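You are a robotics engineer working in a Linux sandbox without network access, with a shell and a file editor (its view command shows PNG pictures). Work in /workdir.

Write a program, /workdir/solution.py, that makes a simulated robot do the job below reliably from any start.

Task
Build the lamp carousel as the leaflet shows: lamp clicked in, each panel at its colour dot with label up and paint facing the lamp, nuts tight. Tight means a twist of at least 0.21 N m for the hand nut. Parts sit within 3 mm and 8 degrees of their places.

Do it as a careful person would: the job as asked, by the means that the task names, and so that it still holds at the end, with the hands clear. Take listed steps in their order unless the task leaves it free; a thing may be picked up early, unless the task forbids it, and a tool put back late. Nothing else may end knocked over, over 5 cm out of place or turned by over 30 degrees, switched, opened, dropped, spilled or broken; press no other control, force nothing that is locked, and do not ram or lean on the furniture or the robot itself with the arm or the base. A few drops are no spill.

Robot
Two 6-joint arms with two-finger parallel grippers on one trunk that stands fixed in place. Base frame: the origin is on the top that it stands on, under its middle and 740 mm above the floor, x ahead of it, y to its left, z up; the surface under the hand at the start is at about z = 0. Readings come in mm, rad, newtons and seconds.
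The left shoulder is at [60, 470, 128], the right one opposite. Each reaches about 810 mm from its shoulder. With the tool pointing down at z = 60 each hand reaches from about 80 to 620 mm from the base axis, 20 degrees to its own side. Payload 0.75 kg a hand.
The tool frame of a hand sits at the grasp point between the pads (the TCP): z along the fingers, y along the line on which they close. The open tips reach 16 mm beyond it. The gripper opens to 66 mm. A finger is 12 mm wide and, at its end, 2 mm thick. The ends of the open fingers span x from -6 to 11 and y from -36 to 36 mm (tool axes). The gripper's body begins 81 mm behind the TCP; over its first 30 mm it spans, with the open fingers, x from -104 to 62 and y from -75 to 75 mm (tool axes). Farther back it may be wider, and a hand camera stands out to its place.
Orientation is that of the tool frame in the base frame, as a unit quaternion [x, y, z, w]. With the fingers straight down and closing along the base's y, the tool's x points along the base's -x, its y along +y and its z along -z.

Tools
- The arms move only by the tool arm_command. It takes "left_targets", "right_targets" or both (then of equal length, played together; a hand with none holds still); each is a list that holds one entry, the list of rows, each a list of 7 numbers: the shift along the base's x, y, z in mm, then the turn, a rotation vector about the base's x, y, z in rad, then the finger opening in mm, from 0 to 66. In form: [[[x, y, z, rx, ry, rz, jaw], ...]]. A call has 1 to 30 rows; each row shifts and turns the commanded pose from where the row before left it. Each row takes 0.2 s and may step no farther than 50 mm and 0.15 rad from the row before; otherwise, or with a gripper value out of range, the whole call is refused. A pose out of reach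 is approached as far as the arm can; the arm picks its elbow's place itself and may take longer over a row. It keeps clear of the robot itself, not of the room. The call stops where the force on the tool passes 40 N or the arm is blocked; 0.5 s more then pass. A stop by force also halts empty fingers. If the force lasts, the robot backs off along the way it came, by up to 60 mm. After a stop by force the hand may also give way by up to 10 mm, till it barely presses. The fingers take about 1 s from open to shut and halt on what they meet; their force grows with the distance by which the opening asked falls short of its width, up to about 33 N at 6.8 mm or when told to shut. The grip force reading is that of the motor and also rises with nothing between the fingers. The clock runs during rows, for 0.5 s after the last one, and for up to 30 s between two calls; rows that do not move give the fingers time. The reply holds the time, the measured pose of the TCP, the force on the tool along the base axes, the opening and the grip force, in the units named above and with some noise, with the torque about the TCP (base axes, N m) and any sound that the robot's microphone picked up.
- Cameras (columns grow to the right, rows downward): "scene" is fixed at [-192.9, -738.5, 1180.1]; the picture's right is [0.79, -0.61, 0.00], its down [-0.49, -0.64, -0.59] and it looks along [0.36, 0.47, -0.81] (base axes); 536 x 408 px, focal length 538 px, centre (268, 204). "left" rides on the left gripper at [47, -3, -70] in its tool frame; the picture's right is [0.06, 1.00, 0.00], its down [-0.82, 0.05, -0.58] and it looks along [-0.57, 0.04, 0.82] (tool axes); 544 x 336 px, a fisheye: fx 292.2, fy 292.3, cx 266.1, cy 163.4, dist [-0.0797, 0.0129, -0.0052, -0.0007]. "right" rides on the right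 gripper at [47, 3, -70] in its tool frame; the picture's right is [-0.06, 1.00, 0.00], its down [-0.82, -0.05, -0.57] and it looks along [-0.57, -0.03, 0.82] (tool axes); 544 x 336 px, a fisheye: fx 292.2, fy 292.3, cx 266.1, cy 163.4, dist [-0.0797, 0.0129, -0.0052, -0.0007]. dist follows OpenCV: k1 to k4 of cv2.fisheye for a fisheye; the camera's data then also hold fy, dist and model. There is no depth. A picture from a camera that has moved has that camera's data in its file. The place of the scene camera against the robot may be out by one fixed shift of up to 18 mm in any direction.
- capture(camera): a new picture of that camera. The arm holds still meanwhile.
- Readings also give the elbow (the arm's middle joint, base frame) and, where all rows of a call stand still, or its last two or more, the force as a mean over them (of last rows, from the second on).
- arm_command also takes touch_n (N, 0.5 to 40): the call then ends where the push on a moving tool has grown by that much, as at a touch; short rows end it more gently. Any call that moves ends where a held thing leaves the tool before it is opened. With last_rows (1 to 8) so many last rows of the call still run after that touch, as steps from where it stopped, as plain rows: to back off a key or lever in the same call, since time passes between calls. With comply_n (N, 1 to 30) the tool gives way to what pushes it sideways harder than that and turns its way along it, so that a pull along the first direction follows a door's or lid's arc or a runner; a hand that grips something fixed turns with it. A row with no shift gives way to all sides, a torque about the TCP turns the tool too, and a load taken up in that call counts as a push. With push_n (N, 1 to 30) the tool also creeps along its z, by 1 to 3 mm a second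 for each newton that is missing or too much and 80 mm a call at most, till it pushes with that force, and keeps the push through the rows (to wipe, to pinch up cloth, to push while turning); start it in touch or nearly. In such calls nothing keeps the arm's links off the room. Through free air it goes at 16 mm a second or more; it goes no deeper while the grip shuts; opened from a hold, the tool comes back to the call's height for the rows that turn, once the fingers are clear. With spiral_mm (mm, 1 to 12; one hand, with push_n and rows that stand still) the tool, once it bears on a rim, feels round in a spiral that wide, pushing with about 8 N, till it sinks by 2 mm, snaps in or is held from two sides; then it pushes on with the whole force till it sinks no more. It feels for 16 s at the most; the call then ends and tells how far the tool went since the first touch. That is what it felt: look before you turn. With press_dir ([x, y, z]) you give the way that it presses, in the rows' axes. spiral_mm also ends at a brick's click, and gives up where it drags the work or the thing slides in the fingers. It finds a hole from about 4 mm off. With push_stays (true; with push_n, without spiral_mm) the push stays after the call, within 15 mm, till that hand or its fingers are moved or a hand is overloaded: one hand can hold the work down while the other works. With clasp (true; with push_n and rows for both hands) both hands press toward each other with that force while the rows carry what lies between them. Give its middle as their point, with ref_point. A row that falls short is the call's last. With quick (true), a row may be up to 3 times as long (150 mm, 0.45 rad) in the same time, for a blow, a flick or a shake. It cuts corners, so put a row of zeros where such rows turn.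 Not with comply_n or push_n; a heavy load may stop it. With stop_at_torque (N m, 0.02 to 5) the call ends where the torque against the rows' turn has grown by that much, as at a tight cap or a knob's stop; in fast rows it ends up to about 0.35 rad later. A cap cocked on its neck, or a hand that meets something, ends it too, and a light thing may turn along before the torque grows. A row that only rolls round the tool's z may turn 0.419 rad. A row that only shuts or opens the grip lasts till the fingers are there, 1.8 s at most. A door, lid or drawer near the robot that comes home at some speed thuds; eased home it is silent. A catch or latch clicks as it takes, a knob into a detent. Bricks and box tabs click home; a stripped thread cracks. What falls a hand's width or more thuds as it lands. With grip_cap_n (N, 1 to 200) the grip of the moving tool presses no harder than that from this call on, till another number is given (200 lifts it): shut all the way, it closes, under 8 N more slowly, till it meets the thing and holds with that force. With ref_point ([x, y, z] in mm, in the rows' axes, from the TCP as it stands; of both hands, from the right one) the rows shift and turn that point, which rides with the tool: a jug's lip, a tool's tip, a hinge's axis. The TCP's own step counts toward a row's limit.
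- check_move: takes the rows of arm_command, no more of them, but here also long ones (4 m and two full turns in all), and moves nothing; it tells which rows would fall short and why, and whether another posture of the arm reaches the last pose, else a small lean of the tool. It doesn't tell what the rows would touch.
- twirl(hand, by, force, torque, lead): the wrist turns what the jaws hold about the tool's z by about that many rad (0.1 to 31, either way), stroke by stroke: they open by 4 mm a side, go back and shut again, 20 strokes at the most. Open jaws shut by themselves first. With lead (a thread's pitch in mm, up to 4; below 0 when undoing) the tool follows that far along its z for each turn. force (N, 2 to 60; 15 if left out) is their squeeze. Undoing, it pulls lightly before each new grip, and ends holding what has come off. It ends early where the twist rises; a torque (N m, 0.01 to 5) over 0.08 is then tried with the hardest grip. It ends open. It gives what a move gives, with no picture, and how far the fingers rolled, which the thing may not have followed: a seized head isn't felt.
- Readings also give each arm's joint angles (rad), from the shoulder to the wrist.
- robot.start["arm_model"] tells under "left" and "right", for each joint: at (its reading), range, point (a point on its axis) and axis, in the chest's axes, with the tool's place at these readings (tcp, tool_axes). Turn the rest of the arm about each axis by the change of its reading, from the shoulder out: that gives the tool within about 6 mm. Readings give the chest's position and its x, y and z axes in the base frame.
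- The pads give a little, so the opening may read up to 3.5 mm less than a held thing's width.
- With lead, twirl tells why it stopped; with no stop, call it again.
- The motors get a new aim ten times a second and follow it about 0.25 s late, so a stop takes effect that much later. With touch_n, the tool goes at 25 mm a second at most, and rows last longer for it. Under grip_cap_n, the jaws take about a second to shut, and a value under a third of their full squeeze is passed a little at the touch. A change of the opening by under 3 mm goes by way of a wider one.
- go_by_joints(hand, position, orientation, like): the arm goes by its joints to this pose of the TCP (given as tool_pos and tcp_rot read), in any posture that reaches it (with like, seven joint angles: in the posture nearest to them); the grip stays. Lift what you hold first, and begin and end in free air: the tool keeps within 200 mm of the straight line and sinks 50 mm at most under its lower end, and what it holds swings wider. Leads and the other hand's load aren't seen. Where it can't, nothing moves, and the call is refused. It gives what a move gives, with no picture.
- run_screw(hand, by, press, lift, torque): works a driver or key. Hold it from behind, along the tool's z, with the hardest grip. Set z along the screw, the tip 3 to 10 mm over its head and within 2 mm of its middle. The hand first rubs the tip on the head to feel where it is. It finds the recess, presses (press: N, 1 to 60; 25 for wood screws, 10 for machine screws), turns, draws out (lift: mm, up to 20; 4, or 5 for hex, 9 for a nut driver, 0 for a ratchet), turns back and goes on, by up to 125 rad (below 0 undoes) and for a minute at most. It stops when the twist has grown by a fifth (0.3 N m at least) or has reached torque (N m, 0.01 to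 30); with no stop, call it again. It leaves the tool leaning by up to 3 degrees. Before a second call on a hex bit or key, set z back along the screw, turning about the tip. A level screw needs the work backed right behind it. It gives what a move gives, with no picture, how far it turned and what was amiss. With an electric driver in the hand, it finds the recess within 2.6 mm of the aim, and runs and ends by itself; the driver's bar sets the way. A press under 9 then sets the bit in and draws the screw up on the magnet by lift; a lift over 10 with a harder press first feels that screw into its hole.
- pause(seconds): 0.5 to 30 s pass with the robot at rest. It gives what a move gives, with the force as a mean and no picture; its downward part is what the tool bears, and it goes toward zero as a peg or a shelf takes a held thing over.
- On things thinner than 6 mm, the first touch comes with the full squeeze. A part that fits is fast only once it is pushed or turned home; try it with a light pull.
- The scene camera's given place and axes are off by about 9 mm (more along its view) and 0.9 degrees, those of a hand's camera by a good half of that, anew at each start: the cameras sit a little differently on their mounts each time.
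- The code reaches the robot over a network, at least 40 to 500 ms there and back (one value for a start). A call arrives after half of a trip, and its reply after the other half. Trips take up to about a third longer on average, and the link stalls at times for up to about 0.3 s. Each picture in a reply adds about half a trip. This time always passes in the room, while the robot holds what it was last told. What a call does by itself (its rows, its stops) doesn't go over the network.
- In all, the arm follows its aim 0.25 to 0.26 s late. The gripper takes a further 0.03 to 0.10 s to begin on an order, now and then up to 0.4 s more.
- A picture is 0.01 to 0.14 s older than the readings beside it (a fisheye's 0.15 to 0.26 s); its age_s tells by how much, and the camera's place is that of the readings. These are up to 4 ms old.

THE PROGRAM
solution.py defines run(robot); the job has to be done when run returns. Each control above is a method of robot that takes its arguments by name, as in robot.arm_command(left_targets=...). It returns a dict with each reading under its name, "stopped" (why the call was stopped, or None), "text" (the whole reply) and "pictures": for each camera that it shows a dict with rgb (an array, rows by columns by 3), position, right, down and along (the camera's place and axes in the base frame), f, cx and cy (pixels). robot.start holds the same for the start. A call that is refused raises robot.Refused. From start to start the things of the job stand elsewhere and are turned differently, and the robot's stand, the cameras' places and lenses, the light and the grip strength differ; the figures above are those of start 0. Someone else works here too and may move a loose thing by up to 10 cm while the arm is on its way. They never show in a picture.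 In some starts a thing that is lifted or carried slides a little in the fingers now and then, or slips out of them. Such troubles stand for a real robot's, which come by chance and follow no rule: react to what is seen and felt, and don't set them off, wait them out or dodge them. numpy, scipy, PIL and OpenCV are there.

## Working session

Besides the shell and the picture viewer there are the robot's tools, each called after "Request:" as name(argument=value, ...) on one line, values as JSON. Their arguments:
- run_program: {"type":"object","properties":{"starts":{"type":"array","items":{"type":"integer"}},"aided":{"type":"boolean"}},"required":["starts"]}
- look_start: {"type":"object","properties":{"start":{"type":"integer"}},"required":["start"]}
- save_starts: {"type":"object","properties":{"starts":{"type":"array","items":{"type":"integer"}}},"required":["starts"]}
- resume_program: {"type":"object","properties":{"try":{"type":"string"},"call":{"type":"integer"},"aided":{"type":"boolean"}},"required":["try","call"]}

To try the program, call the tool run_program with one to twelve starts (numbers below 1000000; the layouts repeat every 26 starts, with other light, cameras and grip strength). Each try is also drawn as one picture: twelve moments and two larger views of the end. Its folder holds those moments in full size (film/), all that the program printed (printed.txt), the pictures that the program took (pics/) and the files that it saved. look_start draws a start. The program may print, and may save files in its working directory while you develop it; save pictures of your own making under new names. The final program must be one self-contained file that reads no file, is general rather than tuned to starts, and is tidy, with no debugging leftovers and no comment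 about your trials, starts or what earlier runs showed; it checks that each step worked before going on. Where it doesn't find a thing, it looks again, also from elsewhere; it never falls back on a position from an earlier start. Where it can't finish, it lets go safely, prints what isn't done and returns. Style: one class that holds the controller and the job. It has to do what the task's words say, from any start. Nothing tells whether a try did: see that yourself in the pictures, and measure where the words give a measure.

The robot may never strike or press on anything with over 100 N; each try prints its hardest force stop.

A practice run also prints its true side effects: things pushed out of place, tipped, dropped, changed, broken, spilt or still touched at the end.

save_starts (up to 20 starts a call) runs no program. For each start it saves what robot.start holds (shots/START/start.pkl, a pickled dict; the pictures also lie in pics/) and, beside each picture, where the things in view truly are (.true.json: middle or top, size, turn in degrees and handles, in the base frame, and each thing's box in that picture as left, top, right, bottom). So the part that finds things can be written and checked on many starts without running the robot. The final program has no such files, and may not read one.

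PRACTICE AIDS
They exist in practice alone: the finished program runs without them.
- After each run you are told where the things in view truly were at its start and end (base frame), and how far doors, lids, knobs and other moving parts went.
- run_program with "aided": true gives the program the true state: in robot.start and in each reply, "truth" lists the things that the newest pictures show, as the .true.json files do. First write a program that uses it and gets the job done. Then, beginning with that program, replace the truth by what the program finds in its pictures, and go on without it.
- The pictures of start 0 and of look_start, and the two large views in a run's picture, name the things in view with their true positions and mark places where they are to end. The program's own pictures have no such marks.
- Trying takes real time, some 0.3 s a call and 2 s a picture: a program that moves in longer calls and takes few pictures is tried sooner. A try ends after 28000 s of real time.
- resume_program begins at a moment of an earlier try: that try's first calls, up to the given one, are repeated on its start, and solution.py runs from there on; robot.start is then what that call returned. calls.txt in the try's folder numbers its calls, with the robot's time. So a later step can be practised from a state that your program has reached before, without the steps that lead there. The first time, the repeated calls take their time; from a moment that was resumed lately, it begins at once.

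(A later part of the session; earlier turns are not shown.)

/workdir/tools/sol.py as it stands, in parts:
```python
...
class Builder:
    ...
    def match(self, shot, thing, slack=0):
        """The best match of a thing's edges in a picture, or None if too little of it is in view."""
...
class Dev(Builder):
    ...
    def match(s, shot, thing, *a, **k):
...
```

```bash
cd /workdir; python3 - <<'E'
import re
def show(s,a,b,pat=''):
    for l in open(f'/workdir/runs/025_start{s}/dev.txt'):
        m=re.match(r'\[(\d+) \S+ \S+\] (.*)',l)
        if m and a<=int(m[1])<=b and re.search(pat,m[2]): print(m[1],re.sub(r' +',' ',m[2]).replace('array','')[:175])
show(123,622,645); print(); show(123,660,716,'roll|jaw|slide|sees nut|confirm|===|TWI');print(); show(123,717,772,'confirm|spot|dots|MIS')
print(); show(121,768,790)
E
```

```text
622 slide l [ 0.6 2.1 -2.8] miss [-0.4 -0.4 0.1]
623 jaw l 0.0 -> 27.2 21.3
625 roll 4.3 T [-0.04, 0.01, 0.07] F [-0.9, -1.0, 0.4] w 27.2 lag6 0.011 nut in tool [([ 0.9, 0.5, 10.2])]
626 jaw l 38.0 -> 38.2 0.0
627 roll -2.52 T [0.03, 0.01, -0.07] F [0.7, -1.9, 0.0] w 38.2 lag6 -0.006 nut in tool [([-0.8, -1.2, 10.6])]
628  l sees base n16 sh0.93 sur6.3 [-2.3 0.8 -0.2] [ 0.1 0.1 -0.3] sg [1. 1. 0.8] [0.2 0.2 0.3]
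628  l sees nut n60 sh0.85 sur2.6 [ 0.2 -0.7 0.5] [ 0.2 0. -1.7] sg [0.6 0.6 0.8] [0.3 0.3 8.6]
629 slide l [ 0. -1.8 0.1] miss [-0.6 0.3 0.3]
630 jaw l 0.0 -> 26.9 20.7
631 roll 0.7 T [-0.05, 0.27, 0.13] F [1.2, -1.1, 2.0] w 26.5 lag6 0.015 nut in tool [([ 0.3, 0.3, 10.7])]
632 jaw l 38.0 -> 38.5 0.1
633 roll -1.54 T [0.02, 0.01, -0.01] F [0.5, -0.7, 0.9] w 38.5 lag6 -0.007 nut in tool [([ 0.3, 2.3, 11.7])]
634  l sees base n31 sh0.63 sur1.8 [-0.3 1.1 0.3] [ 0.1 0. -0.2] sg [0.9 1. 0.8] [0.2 0.2 0.2]
634  l sees base n31 sh0.69 sur2.4 [-1.6 -1.4 -1. ] [0.1 0. 1.6] sg [0.9 1. 0.8] [0.2 0.2 0.2]
634  l sees nut n53 sh0.85 sur1.7 [-0.3 -0.3 -0.4] [ 0.1 -0. 5.4] sg [0.4 0.4 0.7] [0.2 0.2 8.6]
635 slide l [ 0.2 2.8 -1.6] miss [-1. -0.1 -0.9]
636 jaw l 0.0 -> 26.5 20.8
637 roll 0.25 T [0.06, 0.09, 0.28] F [1.0, -4.4, 0.2] w 26.4 lag6 0.017 nut in tool [([-0.6, -0.2, 9. ])]
638 roll 0.25 T [0.12, 0.05, 0.36] F [2.2, -2.6, 2.7] w 26.6 lag6 0.018 nut in tool [([-1.7, -0.3, 8.7])]
639 roll 0.25 T [0.08, 0.01, 0.25] F [-2.4, 2.1, 2.5] w 26.4 lag6 0.02 nut in tool [([-5.1, -0.2, 8.3])]
640 roll 0.25 T [0.22, 0.12, 0.33] F [-1.4, 1.6, 5.2] w 24.8 lag6 0.017 nut in tool [([-6.5, -0.3, 8.3])]
641 roll 0.25 T [0.03, 0.19, 0.32] F [-2.7, 5.5, 0.3] w 22.7 lag6 0.021 nut in tool [([-7. , -1.3, 8.2])]
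642 roll 0.25 T [-0.04, -0.04, 0.05] F [-4.5, 8.0, 0.1] w 19.3 lag6 0.013 nut in tool [([-9.2, -3.1, 8.2])]
643 EVENT (643, None, 'stopped in row 2 (left hand): the held thing left the tool; the commanded pose is now the measured one')
643 MISHAP the left arm stopped: stopped in row 2 (left hand): the held thing left the tool; the commanded pose is now the measured one
644 jaw l 12.1 -> 11.9 0.1
645 slide l [-1. 1.2 35. ] miss [0.1 0.7 4.4]

666 confirm base nYnnnYnn
666 confirm lamp rack Y.YYYYYY
666 confirm panel rack YYYYYYY.
666  r sees nut n60 sh0.98 sur1.8 [ 1.1 -0.2 -0.2] [-0. -0.1 -0.7] sg [1.5 1.5 0.9] [0.2 0.2 0.6]
666  r sees nut n60 sh0.98 sur1.4 [-0.8 -0.8 -0.3] [-0.1 0.1 -0.5] sg [1.4 1.4 0.8] [0.2 0.2 0.6]
666  r sees nut n60 sh0.99 sur1.0 [ 0.5 1.1 -0.3] [ 0.1 -0.1 -0.2] sg [1.4 1.4 0.8] [0.2 0.2 0.5]
666 confirm nut ....YY.Y
666  l sees nut n21 sh0.65 sur3.2 [-3.1 0.1 -0.3] [ 0. 0.2 -0.2] sg [1.8 1.4 1.3] [0.2 0.2 0.6]
666  r sees nut n60 sh1.00 sur1.5 [ 1.7 -0.5 -0.4] [-0.1 -0.1 -0.3] sg [1.6 1.4 1.1] [0.2 0.2 0.6]
666  r sees nut n60 sh0.99 sur1.2 [-0.4 -0.7 -0.4] [-0.1 0.1 -0.5] sg [1.4 1.4 0.9] [0.2 0.2 0.5]
666  r sees nut n45 sh0.95 sur1.6 [ 0.4 -0.6 -0. ] [-0.1 -0. -0.5] sg [1.3 1.3 0.8] [0.2 0.2 0.5]
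666  r sees nut n60 sh0.99 sur1.0 [ 0.6 0.7 -0.1] [ 0. -0. -0.4] sg [1.3 1.3 0.8] [0.2 0.2 0.4]
666 confirm nut ..Y.YYYY
684 confirm base nYnnnYnnnnn.nnn.
700 confirm base nYnnnYnnnnn.nnn.nnnnnnn
700  l sees nut n26 sh0.73 sur0.9 [0.5 2.1 0.2] [ 0. -0.1 0.1] sg [2.1 2.3 1.6] [0.3 0.3 0.5]
700  l sees nut n20 sh0.74 sur0.7 [-1.1 -0.3 -0.9] [-0. 0.1 0.2] sg [2. 1.8 1.4] [0.3 0.3 0.5]
700  l sees nut n60 sh0.74 sur0.2 [0.2 0.4 0. ] [-0. 0. 0.1] sg [1.7 1.5 1. ] [0.3 0.3 0.5]
700  r sees nut n60 sh0.79 sur1.1 [ 1.2 0.6 -0.4] [ 0. -0.1 0.1] sg [1.5 1.3 1.1] [0.3 0.3 0.4]
700  l sees nut n60 sh0.82 sur0.8 [-0.1 -0.8 -0.5] [-0.1 0. 0.1] sg [1.3 1.2 1. ] [0.3 0.3 0.4]
700  r sees nut n48 sh0.84 sur1.3 [ 1.3 0.3 -0. ] [ 0. -0.1 0.1] sg [1.3 1.1 1.1] [0.3 0.3 0.4]
700  l sees nut n60 sh0.74 sur0.5 [-0.6 -0.1 -0.7] [-0. 0.1 0.1] sg [1.2 1.4 1.2] [0.3 0.3 0.4]
700  l sees nut n60 sh0.78 sur1.0 [ 0. 1. -0.6] [0.1 0.1 0.2] sg [1.2 1.2 1.1] [0.3 0.3 0.4]
700  r sees nut n60 sh0.79 sur0.7 [ 0.5 0.9 -0.3] [ 0.1 -0.1 0. ] sg [1.1 1.3 1.2] [0.3 0.3 0.4]
700 confirm nut YYY...Y...Y...Y.Y.Y..Y.
702  l sees nut n60 sh0.24 sur0.4 [-0.2 -0.2 -0.2] [ 0. -0. 0.1] sg [0.6 0.5 0.7] [0.2 0.2 0.3]
703 slide l [ 0.2 0.2 -22.7] miss [-0.7 1.1 0.9]
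704 slide l [ 1.4 -1.9 -15.8] miss [-0.8 1.2 1.6]
705 slide l [ 1.1 -1.6 -8.6] miss [0.1 0.2 0.9]
706 jaw l 38.0 -> 38.1 0.1
707 roll -1.03 T [0.0, -0.02, -0.04] F [2.0, -4.5, 1.4] w 38.1 lag6 -0.008 nut in tool [([0.7, 0. , 9.6])]
708  l sees nut n60 sh0.77 sur5.3 [ 0.2 -0.4 -0.3] [ 0.1 -0. 16.9] sg [0.4 0.4 0.7] [0.2 0.2 8.6]
709 jaw l 0.0 -> 26.6 21.2
710 roll 0.25 T [0.02, 0.05, 0.32] F [-2.2, 0.4, 0.4] w 27.2 lag6 0.022 nut in tool [([-2.6, -0.3, 8.8])]
711 roll 0.25 T [0.05, 0.04, 0.35] F [-3.7, 3.8, 0.3] w 26.1 lag6 0.017 nut in tool [([-6. , -0.2, 8.2])]
712 roll 0.25 T [0.0, 0.08, 0.16] F [-5.2, 7.1, 0.8] w 23.8 lag6 0.011 nut in tool [([-6.5, -0.3, 8.1])]
713 roll 0.25 T [0.16, 0.09, 0.06] F [-0.4, 1.8, 4.2] w 22.0 lag6 0.008 nut in tool [([-6.5, -1.3, 7.9])]
714 roll 0.25 T [0.03, 0.06, 0.19] F [-3.4, 6.6, 0.2] w 18.2 lag6 0.011 nut in tool [([-7.3, -3.7, 7.9])]
716 jaw l 12.0 -> 12.0 0.2

738 confirm base nnnnnnnn
738 spot base 0.35 [274. -2. 0.] 56
738 spot base 0.43 [278. -10. 0.] 52
738 dots [0. 0. 0. 0. 0. 0.5]
738 spot base 0.41 [278. -6. 0.] 44
738 spot base 0.36 [282. -6. 0.] 44
738 spot base 0.38 [278. -18. 0.] 36
738 spot base 0.37 [ 458. -266. 0.] 12
738 spot base 0.35 [ 486. -234. 0.] 20
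738 spot base 0.42 [278. -18. 0.] 36
738 dots [0.1 0. 0. 0. 0. 0.7]
738 confirm lamp rack Y.YYYYYY
738 confirm panel rack YYYYYYY.
738 confirm nut ....YY.Y
738 confirm nut ..Y.YYYY
756 confirm base nnnnnnnnnnn.nnn.
756 spot base 0.35 [274. -6. 0.] 48
756 spot base 0.43 [278. -10. 0.] 52
756 dots [0. 0. 0. 0. 0. 0.5]
756 spot base 0.41 [278. -6. 0.] 44
756 spot base 0.36 [282. -6. 0.] 44
756 spot base 0.38 [278. -18. 0.] 36
756 spot base 0.37 [ 458. -266. 0.] 12
756 spot base 0.35 [ 486. -234. 0.] 20
756 spot base 0.42 [278. -18. 0.] 36
756 dots [0.2 0. 0. 0. 0. 0.7]
756 spot base 0.31 [282. -2. 0.] 44
756 spot base 0.33 [270. -10. 0.] 40
756 spot base 0.29 [270. 6. 0.] 48
756 spot base 0.24 [582. 58. 0.] 0
756 spot base 0.38 [274. -18. 0.] 40
756 spot base 0.36 [ 466. -270. 0.] 36
756 spot base 0.35 [ 462. -242. 0.] 12
756 spot base 0.39 [ 466. -266. 0.] 16
772 confirm base nnnnnnnnnnn.nnn.nnnnnnn
772 spot base 0.35 [274. -6. 0.] 48
772 spot base 0.43 [278. -10. 0.] 52
772 dots [0. 0. 0. 0. 0. 0.5]
772 spot base 0.41 [278. -6. 0.] 44
772 spot base 0.36 [282. -6. 0.] 44
772 spot base 0.38 [278. -18. 0.] 36
772 spot base 0.37 [ 458. -266. 0.] 12
772 spot base 0.35 [ 486. -234. 0.] 20
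772 spot base 0.42 [278. -18. 0.] 36
772 dots [0.2 0. 0. 0. 0. 0.7]
772 spot base 0.31 [282. -2. 0.] 44
772 spot base 0.33 [270. -10. 0.] 40
772 spot base 0.29 [270. 6. 0.] 48
772 spot base 0.24 [582. 58. 0.] 0
772 spot base 0.38 [274. -18. 0.] 40
772 spot base 0.36 [ 466. -270. 0.] 36
772 spot base 0.35 [ 462. -242. 0.] 12
772 spot base 0.39 [ 466. -266. 0.] 16
772 spot base 0.32 [278. -6. 0.] 52
772 spot base 0.42 [274. -10. 0.] 20
772 spot base 0.42 [ 490. -262. 0.] 24
772 dots [0.1 0.6 0. 0. 0. 0.3]
772 spot base 0.4 [274. -2. 0.] 52
772 spot base 0.44 [266. -14. 0.] 36
772 dots [0.1 0. 0. 0.1 0. 0. ]
772 spot base 0.38 [ 498. -234. 0.] 32
772 spot base 0.43 [274. -22. 0.] 44
772 dots [0. 0. 0. 0. 0. 0.7]

768 roll 4.3 T [0.01, 0.03, 0.1] F [-0.4, 4.8, -2.4] w 24.9 lag6 0.006 nut in tool [([-12.1, 1.3, 11.3])]
769 jaw r 38.0 -> 37.5 0.1
770 roll -2.48 T [-0.01, 0.04, 0.0] F [0.2, -0.1, 0.4] w 37.5 lag6 -0.008 nut in tool [([ 1. , -0. , 10.7])]
771  r sees base n19 sh0.77 sur7.7 [-2.2 1.6 -0.3] [0.1 0.1 0.6] sg [1.2 1.3 0.8] [0.2 0.2 0.3]
771  r sees nut n58 sh0.13 sur0.1 [0. 0.1 0.2] [-0. 0. 2.1] sg [0.7 0.6 0.8] [ 0.3 0.3 12.2]
772 slide r [-3.1 0.8 0. ] miss [-0.5 -0.1 -0.8]
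773 jaw r 0.0 -> 26.2 19.4
774 roll 0.7 T [-0.01, -0.16, 0.06] F [-0.7, 0.1, -0.2] w 26.1 lag6 0.012 nut in tool [([-2.2, -4.1, 6.5])]
775 jaw r 38.0 -> 38.1 0.0
776 roll -1.57 T [0.05, -0.02, -0.05] F [-0.6, -1.4, -0.4] w 38.1 lag6 -0.008 nut in tool [([ 4.3, -3. , 7.6])]
777  r sees base n33 sh0.71 sur2.4 [-1.3 0.8 -0.5] [ 0.1 0.1 -0. ] sg [1.1 1.1 0.8] [0.2 0.2 0.3]
777  r sees nut n57 sh0.60 sur33.6 [1.4 1.3 2.6] [-0.3 0.4 11.5] sg [0.4 0.4 0.7] [ 0.3 0.2 14.9]
778 slide r [2.8 0.7 2.9] miss [-1.5 -0.1 0.1]
779 jaw r 0.0 -> 26.8 32.8
780 roll 0.25 T [0.02, -0.05, 0.07] F [1.3, 3.1, -0.6] w 26.6 lag6 0.01 nut in tool [([ 2.3, 1. , 10.5])]
781 roll 0.25 T [0.05, -0.09, 0.1] F [1.0, 3.5, -0.3] w 26.3 lag6 0.013 nut in tool [([ 2.4, -0.2, 10.8])]
782 roll 0.25 T [0.03, -0.13, 0.03] F [0.3, 1.7, -2.8] w 26.2 lag6 0.007 nut in tool [([ 2.2, -1.3, 10.9])]
783 roll 0.25 T [-0.04, -0.11, 0.07] F [-0.1, 1.4, -0.6] w 26.2 lag6 0.01 nut in tool [([ 1.9, -2.4, 10.8])]
784 roll 0.5 T [-0.25, -0.26, 0.09] F [0.4, 7.8, 3.5] w 26.2 lag6 0.009 nut in tool [([ 0.3, -3.7, 10.8])]
785 roll 0.5 T [-0.07, -0.25, 0.31] F [-0.1, -0.3, -4.6] w 26.2 lag6 0.022 nut in tool [([-2.4, -4.3, 10.4])]
786 roll 0.25 T [-0.17, -0.17, 0.37] F [0.8, 2.0, -0.5] w 26.3 lag6 0.018 nut in tool [([-5.2, -4. , 10.3])]
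787 roll 0.25 T [-0.34, -0.08, 0.35] F [0.8, 6.4, 0.8] w 25.2 lag6 0.017 nut in tool [([-9.2, -3.7, 10.2])]
788 roll 0.25 T [-0.25, 0.09, 0.08] F [0.7, 9.0, 1.2] w 22.5 lag6 0.007 nut in tool [([-13.4, -3. , 10.2])]
789 roll 0.25 T [0.03, 0.01, 0.1] F [-1.5, 7.3, 1.3] w 0.2 lag6 0.01 nut in tool [([-22.7, 0.3, 11.8])]
790 EVENT (790, None, 'stopped in row 1 (right hand): the held thing left the tool; the commanded pose is now the measured one')
790 MISHAP the right arm stopped: stopped in row 1 (right hand): the held thing left the tool; the commanded pose is now the measured one
```

```bash
cd /workdir; grep -h TWISTS runs/025_start*/dev.txt | sed -E 's/\[[0-9]+ [0-9]+s cpu[0-9]+\] TWISTS//' | tr -s ' ' | cut -c1-140
```

```text
 [0. 0.02 0.13 0.32 0.28 0.14 0.47] friction 0.073 grip 33.2
 [0. 0.02 0.13 0.36] friction 0.071 grip 32.7
 [ 0. -0.01 0.05 0.08 0.15 0.27 0.44] friction 0.073 grip 33.0
 [0. 0.02 0.04 0.15 0.35] friction 0.07 grip 28.2
 [0. 0.03 0.13 0.33 0.43] friction 0.075 grip 28.3
 [0. 0.09 0.26 0.19 0.4 ] friction 0.076 grip 27.8
 [0. 0.01 0.04 0.1 0.32 0.35] friction 0.071 grip 31.7
 [0. 0.03 0.05 0.11 0.3 0.23 0.29 0.34] friction 0.067 grip 32.0
 [0. 0.01 0.01 0.08 0.25 0.25 0.13 0.51] friction 0.067 grip 31.9
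 [ 0. -0.01 -0.01 0.04 0.24 0.42] friction 0.076 grip 32.7
 [ 0. -0.02 0.04 0.07 0.24 0.42] friction 0.076 grip 33.0
 [0. 0.06 0.17 0.27 0.39] friction 0.077 grip 33.6
 [0. 0.03 0.16 0.39] friction 0.068 grip 33.2
 [0. 0.4] friction 0.073 grip 32.9
 [0. 0.43] friction 0.073 grip 33.4
 [0. 0.5] friction 0.073 grip 33.4
 [0. 0.1 0.3 0.49] friction 0.078 grip 33.5
 [0. 0.15 0.29 0.1 0.41] friction 0.073 grip 31.0
 [0. 0. 0.01 0.06 0.24 0.35] friction 0.074 grip 31.3
 [ 0. -0.03 -0.02 0.07 0.27 0.41] friction 0.076 grip 30.8
 [0. 0.03 0.09 0.22 0.34] friction 0.068 grip 33.0
 [ 0. -0.02 0. 0.15 0.3 0.44] friction 0.074 grip 32.6
 [0. 0.02 0.04 0.16 0.37] friction 0.073 grip 32.9
 [ 0. -0.01 -0.02 -0.03 -0.04 -0.05 0.01 0.11 0.28 0.25 0.23 0.06] friction 0.074 grip 27.4
 [0. 0.01 0.03 0.09 0.26 0.29 0.07 0.34] friction 0.072 grip 28.1
 [0. 0.03 0.1 0.27 0.17 0.34] friction 0.068 grip 27.8
 [ 0. -0.01 -0.01 0.06 0.23 0.4 ] friction 0.077 grip 29.1
 [0. 0.1 0.26 0.29 0.15 0.44] friction 0.091 grip 28.8
 [0. 0.03 0.19 0.29 0.07 0.47] friction 0.09 grip 29.1
 [ 0. -0.02 0.03 0.1 0.26 0.37] friction 0.067 grip 30.4
 [0. 0.07 0.28 0.47] friction 0.079 grip 29.5
 [0. 0.01 0.12 0.27 0.38] friction 0.078 grip 30.2
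 [0. 0.3 0.38] friction 0.074 grip 32.9
 [0. 0.07 0.17 0.33 0.54] friction 0.071 grip 33.0
 [0. 0.06 0.25 0.42] friction 0.073 grip 33.2
```

```bash
cd /workdir; ls; wc -l src/*.py; df -h . | tail -1; cat src/a_geom.py
```

```text
bak
pics
runs
shots
solution.py
src
start0
tmp
tools
   288 src/a_geom.py
   223 src/b_vision.py
   257 src/c_parts.py
   403 src/d_core.py
   365 src/e_hands.py
   222 src/f_survey.py
   279 src/g_fallen.py
   185 src/g_job.py
   123 src/x_dev.py
  2345 total
/dev/vda        252G   28G   54G  34% /
"""Builds the lamp carousel with both arms, guided by the two hand cameras.

Every thing, each hand and each camera has a pose in one tree, and one Kalman filter holds the errors of all of them
together with the errors of the arms. Pictures correct the filter by matching the edges of known shapes. Lengths are
in mm, angles in rad, and a pose is a 4 x 4 matrix.
"""
from contextlib import suppress
from functools import lru_cache
from itertools import product
from types import SimpleNamespace as Record

import cv2
import numpy as np
from scipy.optimize import linear_sum_assignment
from scipy.spatial.transform import Rotation

X, Y, Z = np.eye(3)
DEG = np.pi / 180


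# ---------------------------------------------------------------- poses

def pose(rotation=np.eye(3), place=(0, 0, 0)):
    rotation, place = np.asarray(rotation), np.asarray(place)
    out = np.zeros(np.broadcast_shapes(rotation.shape[:-2], place.shape[:-1]) + (4, 4))
    out[..., :3, :3], out[..., :3, 3], out[..., 3, 3] = rotation, place, 1
    return out


def shift(*place):
    return pose(place=np.stack(np.broadcast_arrays(*place), -1))


def spin(axis, angle):
    out = np.zeros(np.shape(angle) + (4, 4)) + np.eye(4)
    i, j = (axis + 1) % 3, (axis + 2) % 3
    out[..., i, i] = out[..., j, j] = np.cos(angle)
    out[..., j, i], out[..., i, j] = np.sin(angle), -np.sin(angle)
    return out


def inverse(frame):
    back = np.swapaxes(frame[..., :3, :3], -1, -2)
    return pose(back, -(back @ frame[..., :3, 3:])[..., 0])


def apply(frame, points):
    return np.asarray(points) @ np.swapaxes(frame[..., :3, :3], -1, -2) + (
        frame[..., None, :3, 3] if np.ndim(points) > 1 else frame[..., :3, 3])


def from_twist(twist):
    return pose(Rotation.from_rotvec(twist[3:]).as_matrix(), twist[:3])


def to_twist(frame):
    return np.r_[frame[:3, 3], Rotation.from_matrix(frame[:3, :3]).as_rotvec()]


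def adjoint(frame):
    """Carries a twist from the axes of a frame to those of its parent."""
    turn = frame[:3, :3]
    return np.block([[turn, np.cross(frame[:3, 3], turn.T).T], [np.zeros((3, 3)), turn]])


def spread(*sigmas):
    return np.diag(np.square(sigmas))


def length(vectors):
    return np.sqrt(np.einsum("...i,...i", vectors, vectors))


def unit(vectors):
    return vectors / np.maximum(length(vectors), 1e-9)[..., None]


def heading(vector):
    return np.arctan2(vector[..., 1], vector[..., 0])


def wrapped(angle, period=2 * np.pi):
    return (angle + period / 2) % period - period / 2


def tilt(frame):
    return np.arccos(np.clip(frame[2, 2], -1, 1))


def pointing(yaw, lean):
    """A tool that points down, leaning out towards yaw, with its camera on the side that it leans from."""
    return spin(2, yaw) @ spin(1, np.pi - lean)


# ---------------------------------------------------------------- the arms

SHOULDER = {"left": np.array([60, 470, 128.]), "right": np.array([60, -470, 128.])}
UPPER_ARM, FOREARM, WRIST_TO_TOOL = np.array([59.55, 0, 300]), np.array([0, 0, 300.]), 199.7
JOINT_AXES = (2, 1, 1, 2, 1, 2)
JOINT_LOW = np.array([-2.9, -1.75, 0.3, -2.95, 0.3, -2.95])
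JOINT_HIGH = np.array([2.9, 1.17, 2.95, 2.95, 2.13, 2.95])
# The errors of an arm: its stand, joint zeros, two links, and a rest that changes with the posture.
STAND, ZEROS, LINK2, LINK3, DRIFT = slice(0, 6), slice(6, 12), slice(12, 15), slice(15, 18), slice(18, 24)
ARM_SIGMA = np.repeat([3.2, 0.004, 0.005, 0.031, 2.0, 1.0, 0.7, 0.003], 3)
MOUNT_SIGMA = (3, 3, 5.5, 0.006, 0.006, 0.006)
MASSES = {3: 0.88, 4: 0.96, 7: 0.5}
SOFTNESS = np.array([0, 24, 24, 84, 54, 0]) * 1e-6
FRICTION = np.array([4.9, 4.0, 4.4, 0.9, 1.2, 4.8]) * 1e-3
LOAD_FRICTION = np.array([0, 11, 7.6, 32, 11, 0]) * 1e-6


def chain(side, joints, errors=np.zeros(24)):
    """The frames of an arm: its stand, its six joints and its tool."""
    angles = joints + errors[ZEROS]
    links = {2: UPPER_ARM + errors[LINK2], 3: FOREARM + errors[LINK3]}
    frames = [pose(place=SHOULDER[side]) @ from_twist(errors[STAND])]
    for k, axis in enumerate(JOINT_AXES):
        joint = spin(axis, angles[..., k])
        joint[..., :3, 3] = links.get(k, 0)
        frames.append(frames[-1] @ joint)
    return frames + [frames[-1] @ (shift(0, 0, WRIST_TO_TOOL) @ from_twist(errors[DRIFT]))]


def joint_twists(frames):
    return np.array([np.r_[np.cross(f[:3, 3], f[:3, a]), f[:3, a]] for f, a in zip(frames[1:], JOINT_AXES)]).T


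def solve_joints(side, tool):
    """The joint angles for a tool pose, and how much farther the arm could stretch."""
    wrist = tool[..., :3, 3] - WRIST_TO_TOOL * tool[..., :3, 2] - SHOULDER[side]
    upper, fore, knee = length(UPPER_ARM), length(FOREARM), np.arctan2(UPPER_ARM[0], UPPER_ARM[2])
    span, swing = length(wrist), heading(wrist)
    bend = np.arccos(np.clip((span ** 2 - upper ** 2 - fore ** 2) / (2 * upper * fore), -1, 1))
    lift = np.arctan2(length(wrist[..., :2]), wrist[..., 2]) - np.arctan2(fore * np.sin(bend), upper + fore * np.cos(bend))
    rest = spin(1, -lift - bend) @ spin(2, -swing) @ tool
    joints = (swing, lift - knee, bend + knee, heading(rest[..., :3, 2]), np.arccos(np.clip(rest[..., 2, 2], -1, 1)),
              np.arctan2(rest[..., 2, 1], -rest[..., 2, 0]))
    return np.stack(joints, -1), upper + fore - span


def within_reach(side, tool):
    """A tool pose, drawn back to the shoulder if the arm would have to stretch fully for it."""
    outward = unit(tool[:3, 3] - WRIST_TO_TOOL * tool[:3, 2] - SHOULDER[side])
    return pose(place=outward * min(0, solve_joints(side, tool)[1] - 2)) @ tool


def trailing(side, joints):
    """How far the command has to lead each joint against the arm's weight, and by how much more against its friction."""
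    frames, load = chain(side, joints), np.zeros(np.shape(joints))
    for k, axis in enumerate(JOINT_AXES):
        for link, mass in MASSES.items():
            lever = frames[link][..., :3, 3] - frames[k + 1][..., :3, 3]
            load[..., k] += (link > k + 1) * mass * (np.cross(lever, Z) * frames[k + 1][..., :3, axis]).sum(-1)
    return SOFTNESS * load, FRICTION + LOAD_FRICTION * abs(load)


# ---------------------------------------------------------------- solids

def box(x, y, z):
    """A box between the given limits along each axis."""
    limits = np.array([x, y, z], float)
    return Record(frame=pose(place=limits.mean(1)), half=abs(np.diff(limits)[:, 0]) / 2, round=False)


def drum(radius, bottom, top):
    return Record(frame=shift(0, 0, (bottom + top) / 2), half=np.array([radius, radius, (top - bottom) / 2]), round=True)


def placed(frame, solids):
    return [Record(frame=frame @ solid.frame, half=solid.half, round=solid.round) for solid in solids]


def copies(frames, solid):
    return [placed(frame, [solid])[0] for frame in frames]


def distance_to(solid, points):
    near = abs((points - solid.frame[:3, 3]) @ solid.frame[:3, :3])
    if solid.round:
        near[:, 0], near[:, 1] = np.hypot(near[:, 0], near[:, 1]), -1e3
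    near -= solid.half
    return length(np.maximum(near, 0)) + np.minimum(near.max(1), 0)


def clearance(centres, radii, solids, enough=30):
    """For each set of balls, the least gap to the solids and to the table."""
    points = centres.reshape(-1, 3)
    reach = np.broadcast_to(radii, centres.shape[:-1]).ravel()
    gaps = np.minimum(points[:, 2] - reach, enough)
    low, high = (points - (reach + enough)[:, None]).T.copy(), (points + (reach + enough)[:, None]).T.copy()
    for solid in solids:
        middle, size = solid.frame[:3, 3], abs(solid.frame[:3, :3]) @ solid.half
        near = np.flatnonzero(low[2] < middle[2] + size[2])
        for k in (1, 0):
            near = near[(low[k, near] < middle[k] + size[k]) & (high[k, near] > middle[k] - size[k])]
        gaps[near] = np.minimum(gaps[near], distance_to(solid, points[near]) - reach[near])
    return gaps.reshape(centres.shape[:-1]).min(-1)


def sight(eye, points, solids, grow=0.0):
    """How far the eye sees towards each point before a solid is in the way."""
    out, ways = np.full(len(points), np.inf), unit(points - eye).T
    for solid in solids:
        start, rays = (eye - solid.frame[:3, 3]) @ solid.frame[:3, :3], solid.frame[:3, :3].T @ ways + 1e-9
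        half = solid.half + grow
        middle, depth = -start[:, None] / rays, abs(half[:, None] / rays)
        enter, leave = (middle - depth).max(0), (middle + depth).min(0)
        if solid.round:
            a, b = rays[0] ** 2 + rays[1] ** 2, start[:2] @ rays[:2]
            root = np.sqrt(np.maximum(b * b - a * (start[:2] @ start[:2] - half[0] ** 2), 0))
            enter, leave = np.maximum(enter, (-b - root) / a), np.minimum(leave, (-b + root) / a)
        out = np.where((enter < leave) & (leave > 0) & (enter < out), enter, out)
    return out


def hidden(eye, points, solids, grow=0.0):
    return sight(eye, points, solids, grow) < length(points - eye) - 0.8 - 2 * max(grow, 0)


def balls(solids, largest=18):
    """Rows of x, y, z and radius that fill the solids."""
    out = []
    for solid in solids:
        radius = min(solid.half.min(), solid.half[0] if solid.round and solid.half[0] < solid.half[2] else largest)
        room = solid.half - radius
        steps = [np.linspace(-r, r, 1 + int(np.ceil(2 * r / max(radius, 9)))) for r in room]
        points = np.array(list(product(*steps)))
        if solid.round:
            points[:, :2] *= np.minimum(1, room[0] / np.maximum(length(points[:, :2]), 1e-9))[:, None]
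        out.append(np.c_[apply(solid.frame, points), np.full(len(points), radius)])
    return np.vstack(out)


def surface_points(solids, rng, count=60):
    """Points on the skin of some solids, the normals there, and a third as many points a little way off."""
    def gap(points):
        return np.min([distance_to(solid, points) for solid in solids], 0)

    filling = balls(solids)
    cloud = rng.uniform((filling[:, :3] - filling[:, 3:]).min(0) - 14, (filling[:, :3] + filling[:, 3:]).max(0) + 14, (40000, 3))
    skin = cloud[abs(gap(cloud) + 0.6) < 0.6][:count]
    normals = unit(np.stack([gap(skin + 0.1 * axis) - gap(skin - 0.1 * axis) for axis in np.eye(3)], 1))
    return skin, normals, cloud[gap(cloud) > 9][:count // 3]


def climb(score, frames, pivots, rng):
    """Nudges many poses towards a higher score, keeping ever fewer. Returns the best three that lie apart."""
    scores = score(frames)
    for step, keep in zip(np.geomspace(25, 3, 60), np.geomspace(400, 20, 60).astype(int)):
        order = np.argsort(-scores)[:800]
        places = frames[order, :3, 3]
        crowd = np.tril(length(places[:, None] - places) < 20, -1).sum(1)
        frames = frames[order[np.argsort(0.004 * crowd - scores[order])[:keep]]]
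        nudges = rng.normal(size=(keep * 6, 6)) * rng.uniform(0, 1, (keep * 6, 6)) ** 2 * step * np.repeat([1, 1.2 / length(pivots).max()], 3)
        nudges[::6], about = 0, pose(place=rng.choice(pivots, keep * 6))
        tries = np.repeat(frames, 6, 0) @ about @ pose(Rotation.from_rotvec(nudges[:, 3:]).as_matrix(), nudges[:, :3]) @ inverse(about)
        scores = score(tries).reshape(keep, 6)
        frames, scores = tries[6 * np.arange(keep) + scores.argmax(1)], scores.max(1)
    frames = frames[np.argsort(-scores)]
    return frames[~np.tril(length(frames[:, None, :3, 3] - frames[:, :3, 3]) < 12, -1).any(1)][:3]


def hand_solids(opening):
    """The body of a gripper, in its tool frame."""
    wide = opening / 2 + 45
    return [box((-36, 34), (-wide, wide), (-84, -43)), box((-35, 35), (-80, 80), (-113, -79)),
            box((30, 66), (-22, 22), (-100, -60)), box((-117, -30), (-40, 40), (-157, -80)), drum(42, -245, -105)]


def finger_solids(opening):
    return [box((-2 - 0.37 * up, 8 + 0.25 * up), (side * opening / 2, side * (opening / 2 + 2 + 0.44 * up)), (16 - up, 31 - up))
            for side in (-1, 1) for up in (15, 30, 45, 60)]


def finger_balls(opening):
    """Points on the outside of the two wedge-shaped fingers."""
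    out = []
    for side, up in product((-1, 1), (0, 5, 10, 16, 23, 31, 40, 50)):
        xs = np.linspace(-2 - 0.37 * up, 8 + 0.25 * up, 3 + up // 14)
        ys = np.linspace(0.1 * up, 2 + 0.44 * up, 2 + up // 20)
        out += [(x, side * (opening / 2 + y), 16 - up, 0) for x, y in product(xs, ys)]
    return np.array(out)


def hand_gaps(tools, opening, solids, fingers=True):
    """The least gap between a hand at each of these poses and the solids, with no table."""
    own, aloft = np.vstack([balls(hand_solids(opening))] + [finger_balls(opening)] * fingers), shift(0, 0, 1000)
    return clearance(apply(aloft @ tools, own[:, :3]), own[:, 3], placed(aloft, solids))
```

```bash
cd /workdir; cat src/b_vision.py
```

```text
# ---------------------------------------------------------------- pictures

# A cue is a mix of red, green and blue that is higher on a thing than beside it. An edge names two, and either may show.
CUES = {"light": lambda r, g, b: (r + g + b) / 3, "dark": lambda r, g, b: -(r + g + b) / 3, "warm": lambda r, g, b: 0.7 * (r - b),
        "blue": lambda r, g, b: b - (r + g) / 2, "red": lambda r, g, b: 0.7 * (r - g), "not mat": lambda r, g, b: r - 2 * g + b,
        "glassy": lambda r, g, b: -6 * np.hypot(r - g + 25, b - g - 22), "vivid": lambda *rgb: np.ptp(rgb, 0),
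        "dull": lambda *rgb: -np.ptp(rgb, 0)}
EITHER = ("light", "dark")
# A tint is a colour against the mat's, in logarithms: lightness, red against green, blue against green.
MAT, GREY = np.array([136., 168., 146.]), np.array([0.18, 0.11])
TINTS = {"mat": ((-0.5, 0.15), (-0.05, 0.06), (-0.04, 0.03)), "black": ((-3, -0.45), (0.08, 0.25), (0.02, 0.18)),
         "white": ((-0.05, 1), (0.14, 0.3), (0, 0.16)), "glassy": ((-0.35, -0.08), (-0.08, 0.06), (0.07, 0.16)),
         "amber": ((-0.9, -0.2), (0.15, 0.6), (-0.9, -0.22)), "blue": ((-1.1, -0.35), (-0.4, -0.1), (0.45, 0.8)),
         "red": ((-0.6, 0), (0.8, 1.5), (0, 0.25)), "pale": ((-0.45, 1), (0.09, 0.32), (-0.03, 0.2))}
HUES = {"yellow": -78, "blue": 117, "orange": -44, "green": -147, "purple": 60, "red": -4}


def edge_points(points, along, outward, cue):
    """Rows of a point, the way of its edge, the way off the thing, and two cues."""
    cues = [list(CUES).index(name) for name in ((cue, cue) if isinstance(cue, str) else cue)]
    return np.hstack([np.broadcast_to(part, (len(points), np.shape(part)[-1])) for part in (points, along, outward, cues)])


def line(start, end, outward, cue, count, trim=0.06):
    start, way = np.array(start, float), np.subtract(end, start)
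    return edge_points(start + np.linspace(trim, 1 - trim, count)[:, None] * way, unit(way), np.array(outward), cue)


def rim(radius, height, cue, count, centre=(0, 0)):
    """A level circle with the thing inside it, or with a negative radius the edge of a hole."""
    outward = spin(2, np.arange(count) * 2 * np.pi / count)[:, :3, 0]
    return edge_points(np.r_[centre, height] + radius * outward, np.cross(Z, outward), outward, cue)


def facing(edges, eye):
    """Which of the edges have their outward side turned to the eye."""
    return ((eye - edges[:, :3]) * edges[:, 6:9]).sum(1) > 0


def flanks(eye, radius, bottom, top, cue, count):
    """The two sides of an upright cylinder's outline."""
    if length(eye[:2]) < 1.05 * radius:
        return np.zeros((0, 11))
    turn = np.arccos(radius / length(eye[:2]))
    ways = [spin(2, heading(eye) + side * turn)[:3, 0] for side in (-1, 1)]
    return np.vstack([line(radius * way + bottom * Z, radius * way + top * Z, way, cue, count) for way in ways])


def end_arc(eye, radius, height, up, cue, count):
    """The part of a cylinder's top (up = 1) or bottom (up = -1) rim that belongs to its outline."""
    edges = rim(radius, height, cue, count)
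    edges = edges[facing(edges, eye) != (up * (eye[2] - height) > 0)]
    edges[:, 6:9] += up * Z
    return edges


def drum_outline(eye, radius, bottom, top, cue, around, along):
    return np.vstack([flanks(eye, radius, bottom, top, cue, along), end_arc(eye, radius, top, 1, cue, around),
                      end_arc(eye, radius, bottom, -1, cue, around)])


def box_outline(eye, solid, cue, spacing, creases=False):
    local, axes, out = apply(inverse(solid.frame), eye), np.eye(3), []
    for k, a, b in product(range(3), (-1, 1), (-1, 1)):
        i, j = (k + 1) % 3, (k + 2) % 3
        if 0 < int(a * local[i] > solid.half[i]) + (b * local[j] > solid.half[j]) < 2 + creases:
            outward, along = a * axes[i] + b * axes[j], axes[k] * solid.half[k]
            middle, count = outward * solid.half, int(2 * solid.half[k] / spacing) + 2
            out.append(line(middle - along, middle + along, outward, cue, count, 0.6 / count))
    return moved(solid.frame, np.vstack(out + [np.zeros((0, 11))]))


def moved(frame, edges):
    turn = frame[:3, :3].T
    return np.hstack([apply(frame, edges[:, :3]), edges[:, 3:6] @ turn, edges[:, 6:9] @ turn, edges[:, 9:]])


def project(lens, points):
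    """Pixels of points that are given in a fisheye camera's frame."""
    aside = np.maximum(np.hypot(points[..., 0], points[..., 1]), 1e-9)
    angle = np.arctan2(aside, points[..., 2])
    scale = angle * np.polyval([*lens["dist"][::-1], 1], np.minimum(angle, 1.3) ** 2) / aside
    return points[..., :2] * scale[..., None] * (lens["f"], lens["fy"]) + (lens["cx"], lens["cy"])


def pixel_rays(lens, pixels):
    aside = (pixels - (lens["cx"], lens["cy"])) / (lens["f"], lens["fy"]) + 1e-9
    angle = length(aside)
    for _ in range(3):
        angle = length(aside) / np.polyval([*lens["dist"][::-1], 1], angle ** 2)
    return np.c_[unit(aside) * np.sin(angle)[:, None], np.cos(angle)]


def mat_colour(rgb, otherwise):
    red, green, blue = rgb.transpose(2, 0, 1).astype(float)
    mat = rgb[(green > 1.12 * red) & (green < 1.45 * red) & (green > 1.02 * blue) & (green < 1.35 * blue) & (green > 80)]
    return np.median(mat, 0) if len(mat) > 4000 else otherwise


def tints_of(rgb):
    red, green, blue = (np.log((rgb[..., k] / float(MAT[k]) + 0.08) / 1.08) for k in range(3))
    return np.array([(red + green + blue) / 3, red - green, blue - green])


def likeness(tints, name):
    return np.exp(-sum(((tint - np.clip(tint, *limits)) / soft) ** 2 for tint, limits, soft in zip(tints, TINTS[name], (0.1, 0.04, 0.03))))


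def paint_likeness(tints, name):
    colour = np.stack(tints[1:], -1) - GREY
    miss = wrapped(heading(colour) - HUES.get(name.split()[0], 0) * DEG)
    return np.exp(-(miss / 0.4) ** 4) * np.clip((length(colour) - 0.25) / 0.12, 0, 1)


def develop(picture, mat):
    """A picture, balanced on the mat's colour, and the part of it that is of use."""
    rgb = cv2.GaussianBlur((picture["rgb"] * MAT / mat).astype(np.float32), (0, 0), 0.6)
    rows, columns = np.indices(rgb.shape[:2])
    free = np.hypot(columns - picture["cx"], rows - picture["cy"]) < 278
    free[:3] = free[-3:] = free[:, :3] = free[:, -3:] = False
    return Record(lens=picture, rgb=rgb, free=free)


def sample(image, pixels):
    return cv2.remap(image, pixels.astype(np.float32), None, cv2.INTER_LINEAR, borderMode=cv2.BORDER_REPLICATE)


def gradient(plane, blur):
    soft = cv2.GaussianBlur(plane, (0, 0), blur) * (blur / 50)
    return np.dstack([cv2.Sobel(soft, -1, 1, 0), cv2.Sobel(soft, -1, 0, 1)]).view(np.complex64)[..., 0]


def in_view(shot, pixels):
    column, row = (np.clip(pixels[..., k] + 0.5, 0, size - 1).astype(int) for k, size in enumerate(shot.free.shape[::-1]))
    return shot.free[row, column]


def edge_geometry(shot, edges, frame):
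    """The pixels of edge points, their outward normals there, and how the pixels move with a twist of the thing."""
    points = apply(frame, edges[:, :3])
    pixels = project(shot.lens, points)
    slope = np.stack([(project(shot.lens, points + 0.05 * axis) - pixels) / 0.05 for axis in frame[:3, :3].T], -1)
    along = unit((slope @ edges[:, 3:6, None])[..., 0])
    normals = along[:, ::-1] * (1, -1)
    normals *= np.where(((slope @ edges[:, 6:9, None])[..., 0] * normals).sum(1) < 0, -1, 1)[:, None]
    return pixels, normals, np.concatenate([slope, np.cross(edges[:, None, :3], slope)], 2)


def edge_offsets(shot, edges, pixels, normals, reach):
    """How far along its normal the best edge lies from each point, and how strong it is."""
    steps = np.arange(-reach - 1, reach + 1.1, 0.5)
    spots = pixels[:, None] + steps[:, None] * normals[:, None]
    colours = sum(sample(shot.rgb, spots + aside * normals[:, None, ::-1] * (1, -1)) for aside in (-1, 0, 1)) / 3
    profiles, each = np.array([cue(*cv2.split(colours)) for cue in CUES.values()]), np.arange(len(edges))
    profiles = profiles[edges[:, 9:].T.astype(int), each]
    fall, steps = (profiles[..., :-2] - profiles[..., 2:]).max(0), steps[1:-1]
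    peaks = (fall[:, 1:-1] >= fall[:, 2:]) & (fall[:, 1:-1] > fall[:, :-2])
    worth = peaks * np.sqrt(np.maximum(fall[:, 1:-1], 0)) * np.exp(-0.5 * (steps[1:-1] / reach) ** 2)
    best = worth.argmax(1) + 1
    before, peak, after = (fall[each, best + k] for k in (-1, 0, 1))
    offsets = steps[best] + np.clip(0.25 * (before - after) / np.minimum(before - 2 * peak + after, -1e-6), -0.5, 0.5)
    return offsets, np.clip((peak - 2.5) / 5, 0, 1) * (worth.max(1) > 0)


def rough_matches(shot, edges, frame, prior, rng):
    """A few likely twists of a thing, found by trying many that the prior allows."""
    edges = edges[np.unique(np.linspace(0, len(edges) - 1, 130).astype(int))]
    pixels, normals, slope = edge_geometry(shot, edges, frame)
    root = np.linalg.cholesky(prior)
    slope = (slope @ root).reshape(-1, 6)
    metric = slope.T @ slope / len(edges)
    scatter = np.sqrt(np.trace(metric))
    if scatter < 1:
        return [np.zeros(6)]
    height, width = shot.free.shape
    used, cues = np.unique(edges[:, 9:].T.astype(int), return_inverse=True)
    planes = [list(CUES.values())[cue](*cv2.split(shot.rgb)) for cue in used]
    gradients = {blur: np.array([gradient(plane, blur) for plane in planes]) for blur in (2.2, 1.0)}
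    inward = -(normals[:, 0] - 1j * normals[:, 1]).astype(np.complex64)
    tries = rng.normal(size=(int(np.clip(25 * scatter ** 2, 400, 5000)), 6)) * 1.3
    stages = ((2.2, 3.0), (2.2, 2.0), (2.2, 1.2), (1.0, 0.8), (1.0, 0.5), (1.0, 0))
    for blur, step in stages[0 if scatter > 4 else 2:]:
        column, row = (np.clip(pixels[:, k] + 0.5 + tries @ slope[k::2].T, 0, size - 1).astype(int) for k, size in enumerate((width, height)))
        answer = np.maximum(*[(gradients[blur][cue, row, column] * inward).real for cue in cues.reshape(2, -1)])
        score = 60 * (answer / (1 + abs(answer)) * shot.free[row, column]).mean(1) - 0.5 * (tries ** 2).sum(1)
        tries, kept = tries[np.argsort(-score)], []
        while len(tries) and len(kept) < (12 if step > 1 else 4):
            kept.append(tries[0])
            apart = tries - tries[0]
            tries = tries[(apart @ metric * apart).sum(1) > max(step, 1.3) ** 2]
        if step:
            jitter = np.linalg.cholesky(np.linalg.inv(metric / step ** 2 + 3 * np.eye(6)))
            tries = np.vstack([kept, np.repeat(kept, 600 // len(kept), 0) + rng.normal(size=(600 // len(kept) * len(kept), 6)) @ jitter.T * 0.7])
    return [root @ twist for twist in kept[:3]]


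def edge_news(slope, normals, weight, offsets):
    """What offsets of edge points tell about a twist. Blur and light shift whole outlines, which is allowed for."""
    angle = heading(normals)
    bias = np.c_[1.5 + 0 * angle, 0.25 * np.stack([wave(k * angle) for wave in (np.cos, np.sin) for k in (1, 2)], 1)]
    both = np.c_[(normals[:, None] @ slope)[:, 0], offsets, bias]
    sums = both.T @ (both * weight[:, None]) * min(1, 6 / np.sqrt(len(both))) / 0.35 ** 2
    taken = np.linalg.solve(sums[7:, 7:] + np.eye(5), sums[7:, :7])
    sums = sums[:7, :7] - sums[:7, 7:] @ taken
    return sums[:6, :6], sums[:6, 6], both[:, :7] - bias @ taken


def fine_match(shot, edges, frame, prior, twist, reaches):
    """The twist that lays the edges best on the picture, what the picture says about it, and the share that fits."""
    belief = np.linalg.inv(prior)
    for reach in reaches:
        pixels, normals, slope = edge_geometry(shot, edges, frame @ from_twist(twist))
        offsets, strength = edge_offsets(shot, edges, pixels, normals, reach)
        strength, miss = strength * in_view(shot, pixels), offsets
        for _ in range(3):
            news, pull, rest = edge_news(slope, normals, strength / (1 + (miss / (0.4 * reach)) ** 2) ** 2, offsets)
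            step = np.linalg.solve(news + belief, pull - belief @ twist)
            miss = rest @ np.r_[-step, 1]
        twist = twist + step
    fits, surprise = strength * np.exp(-(miss / 1.1) ** 4), twist @ belief @ twist
    return Record(twist=twist, news=news, fits=fits, share=fits.mean(), surprise=surprise, score=60 * fits.mean() - 0.5 * surprise)
```

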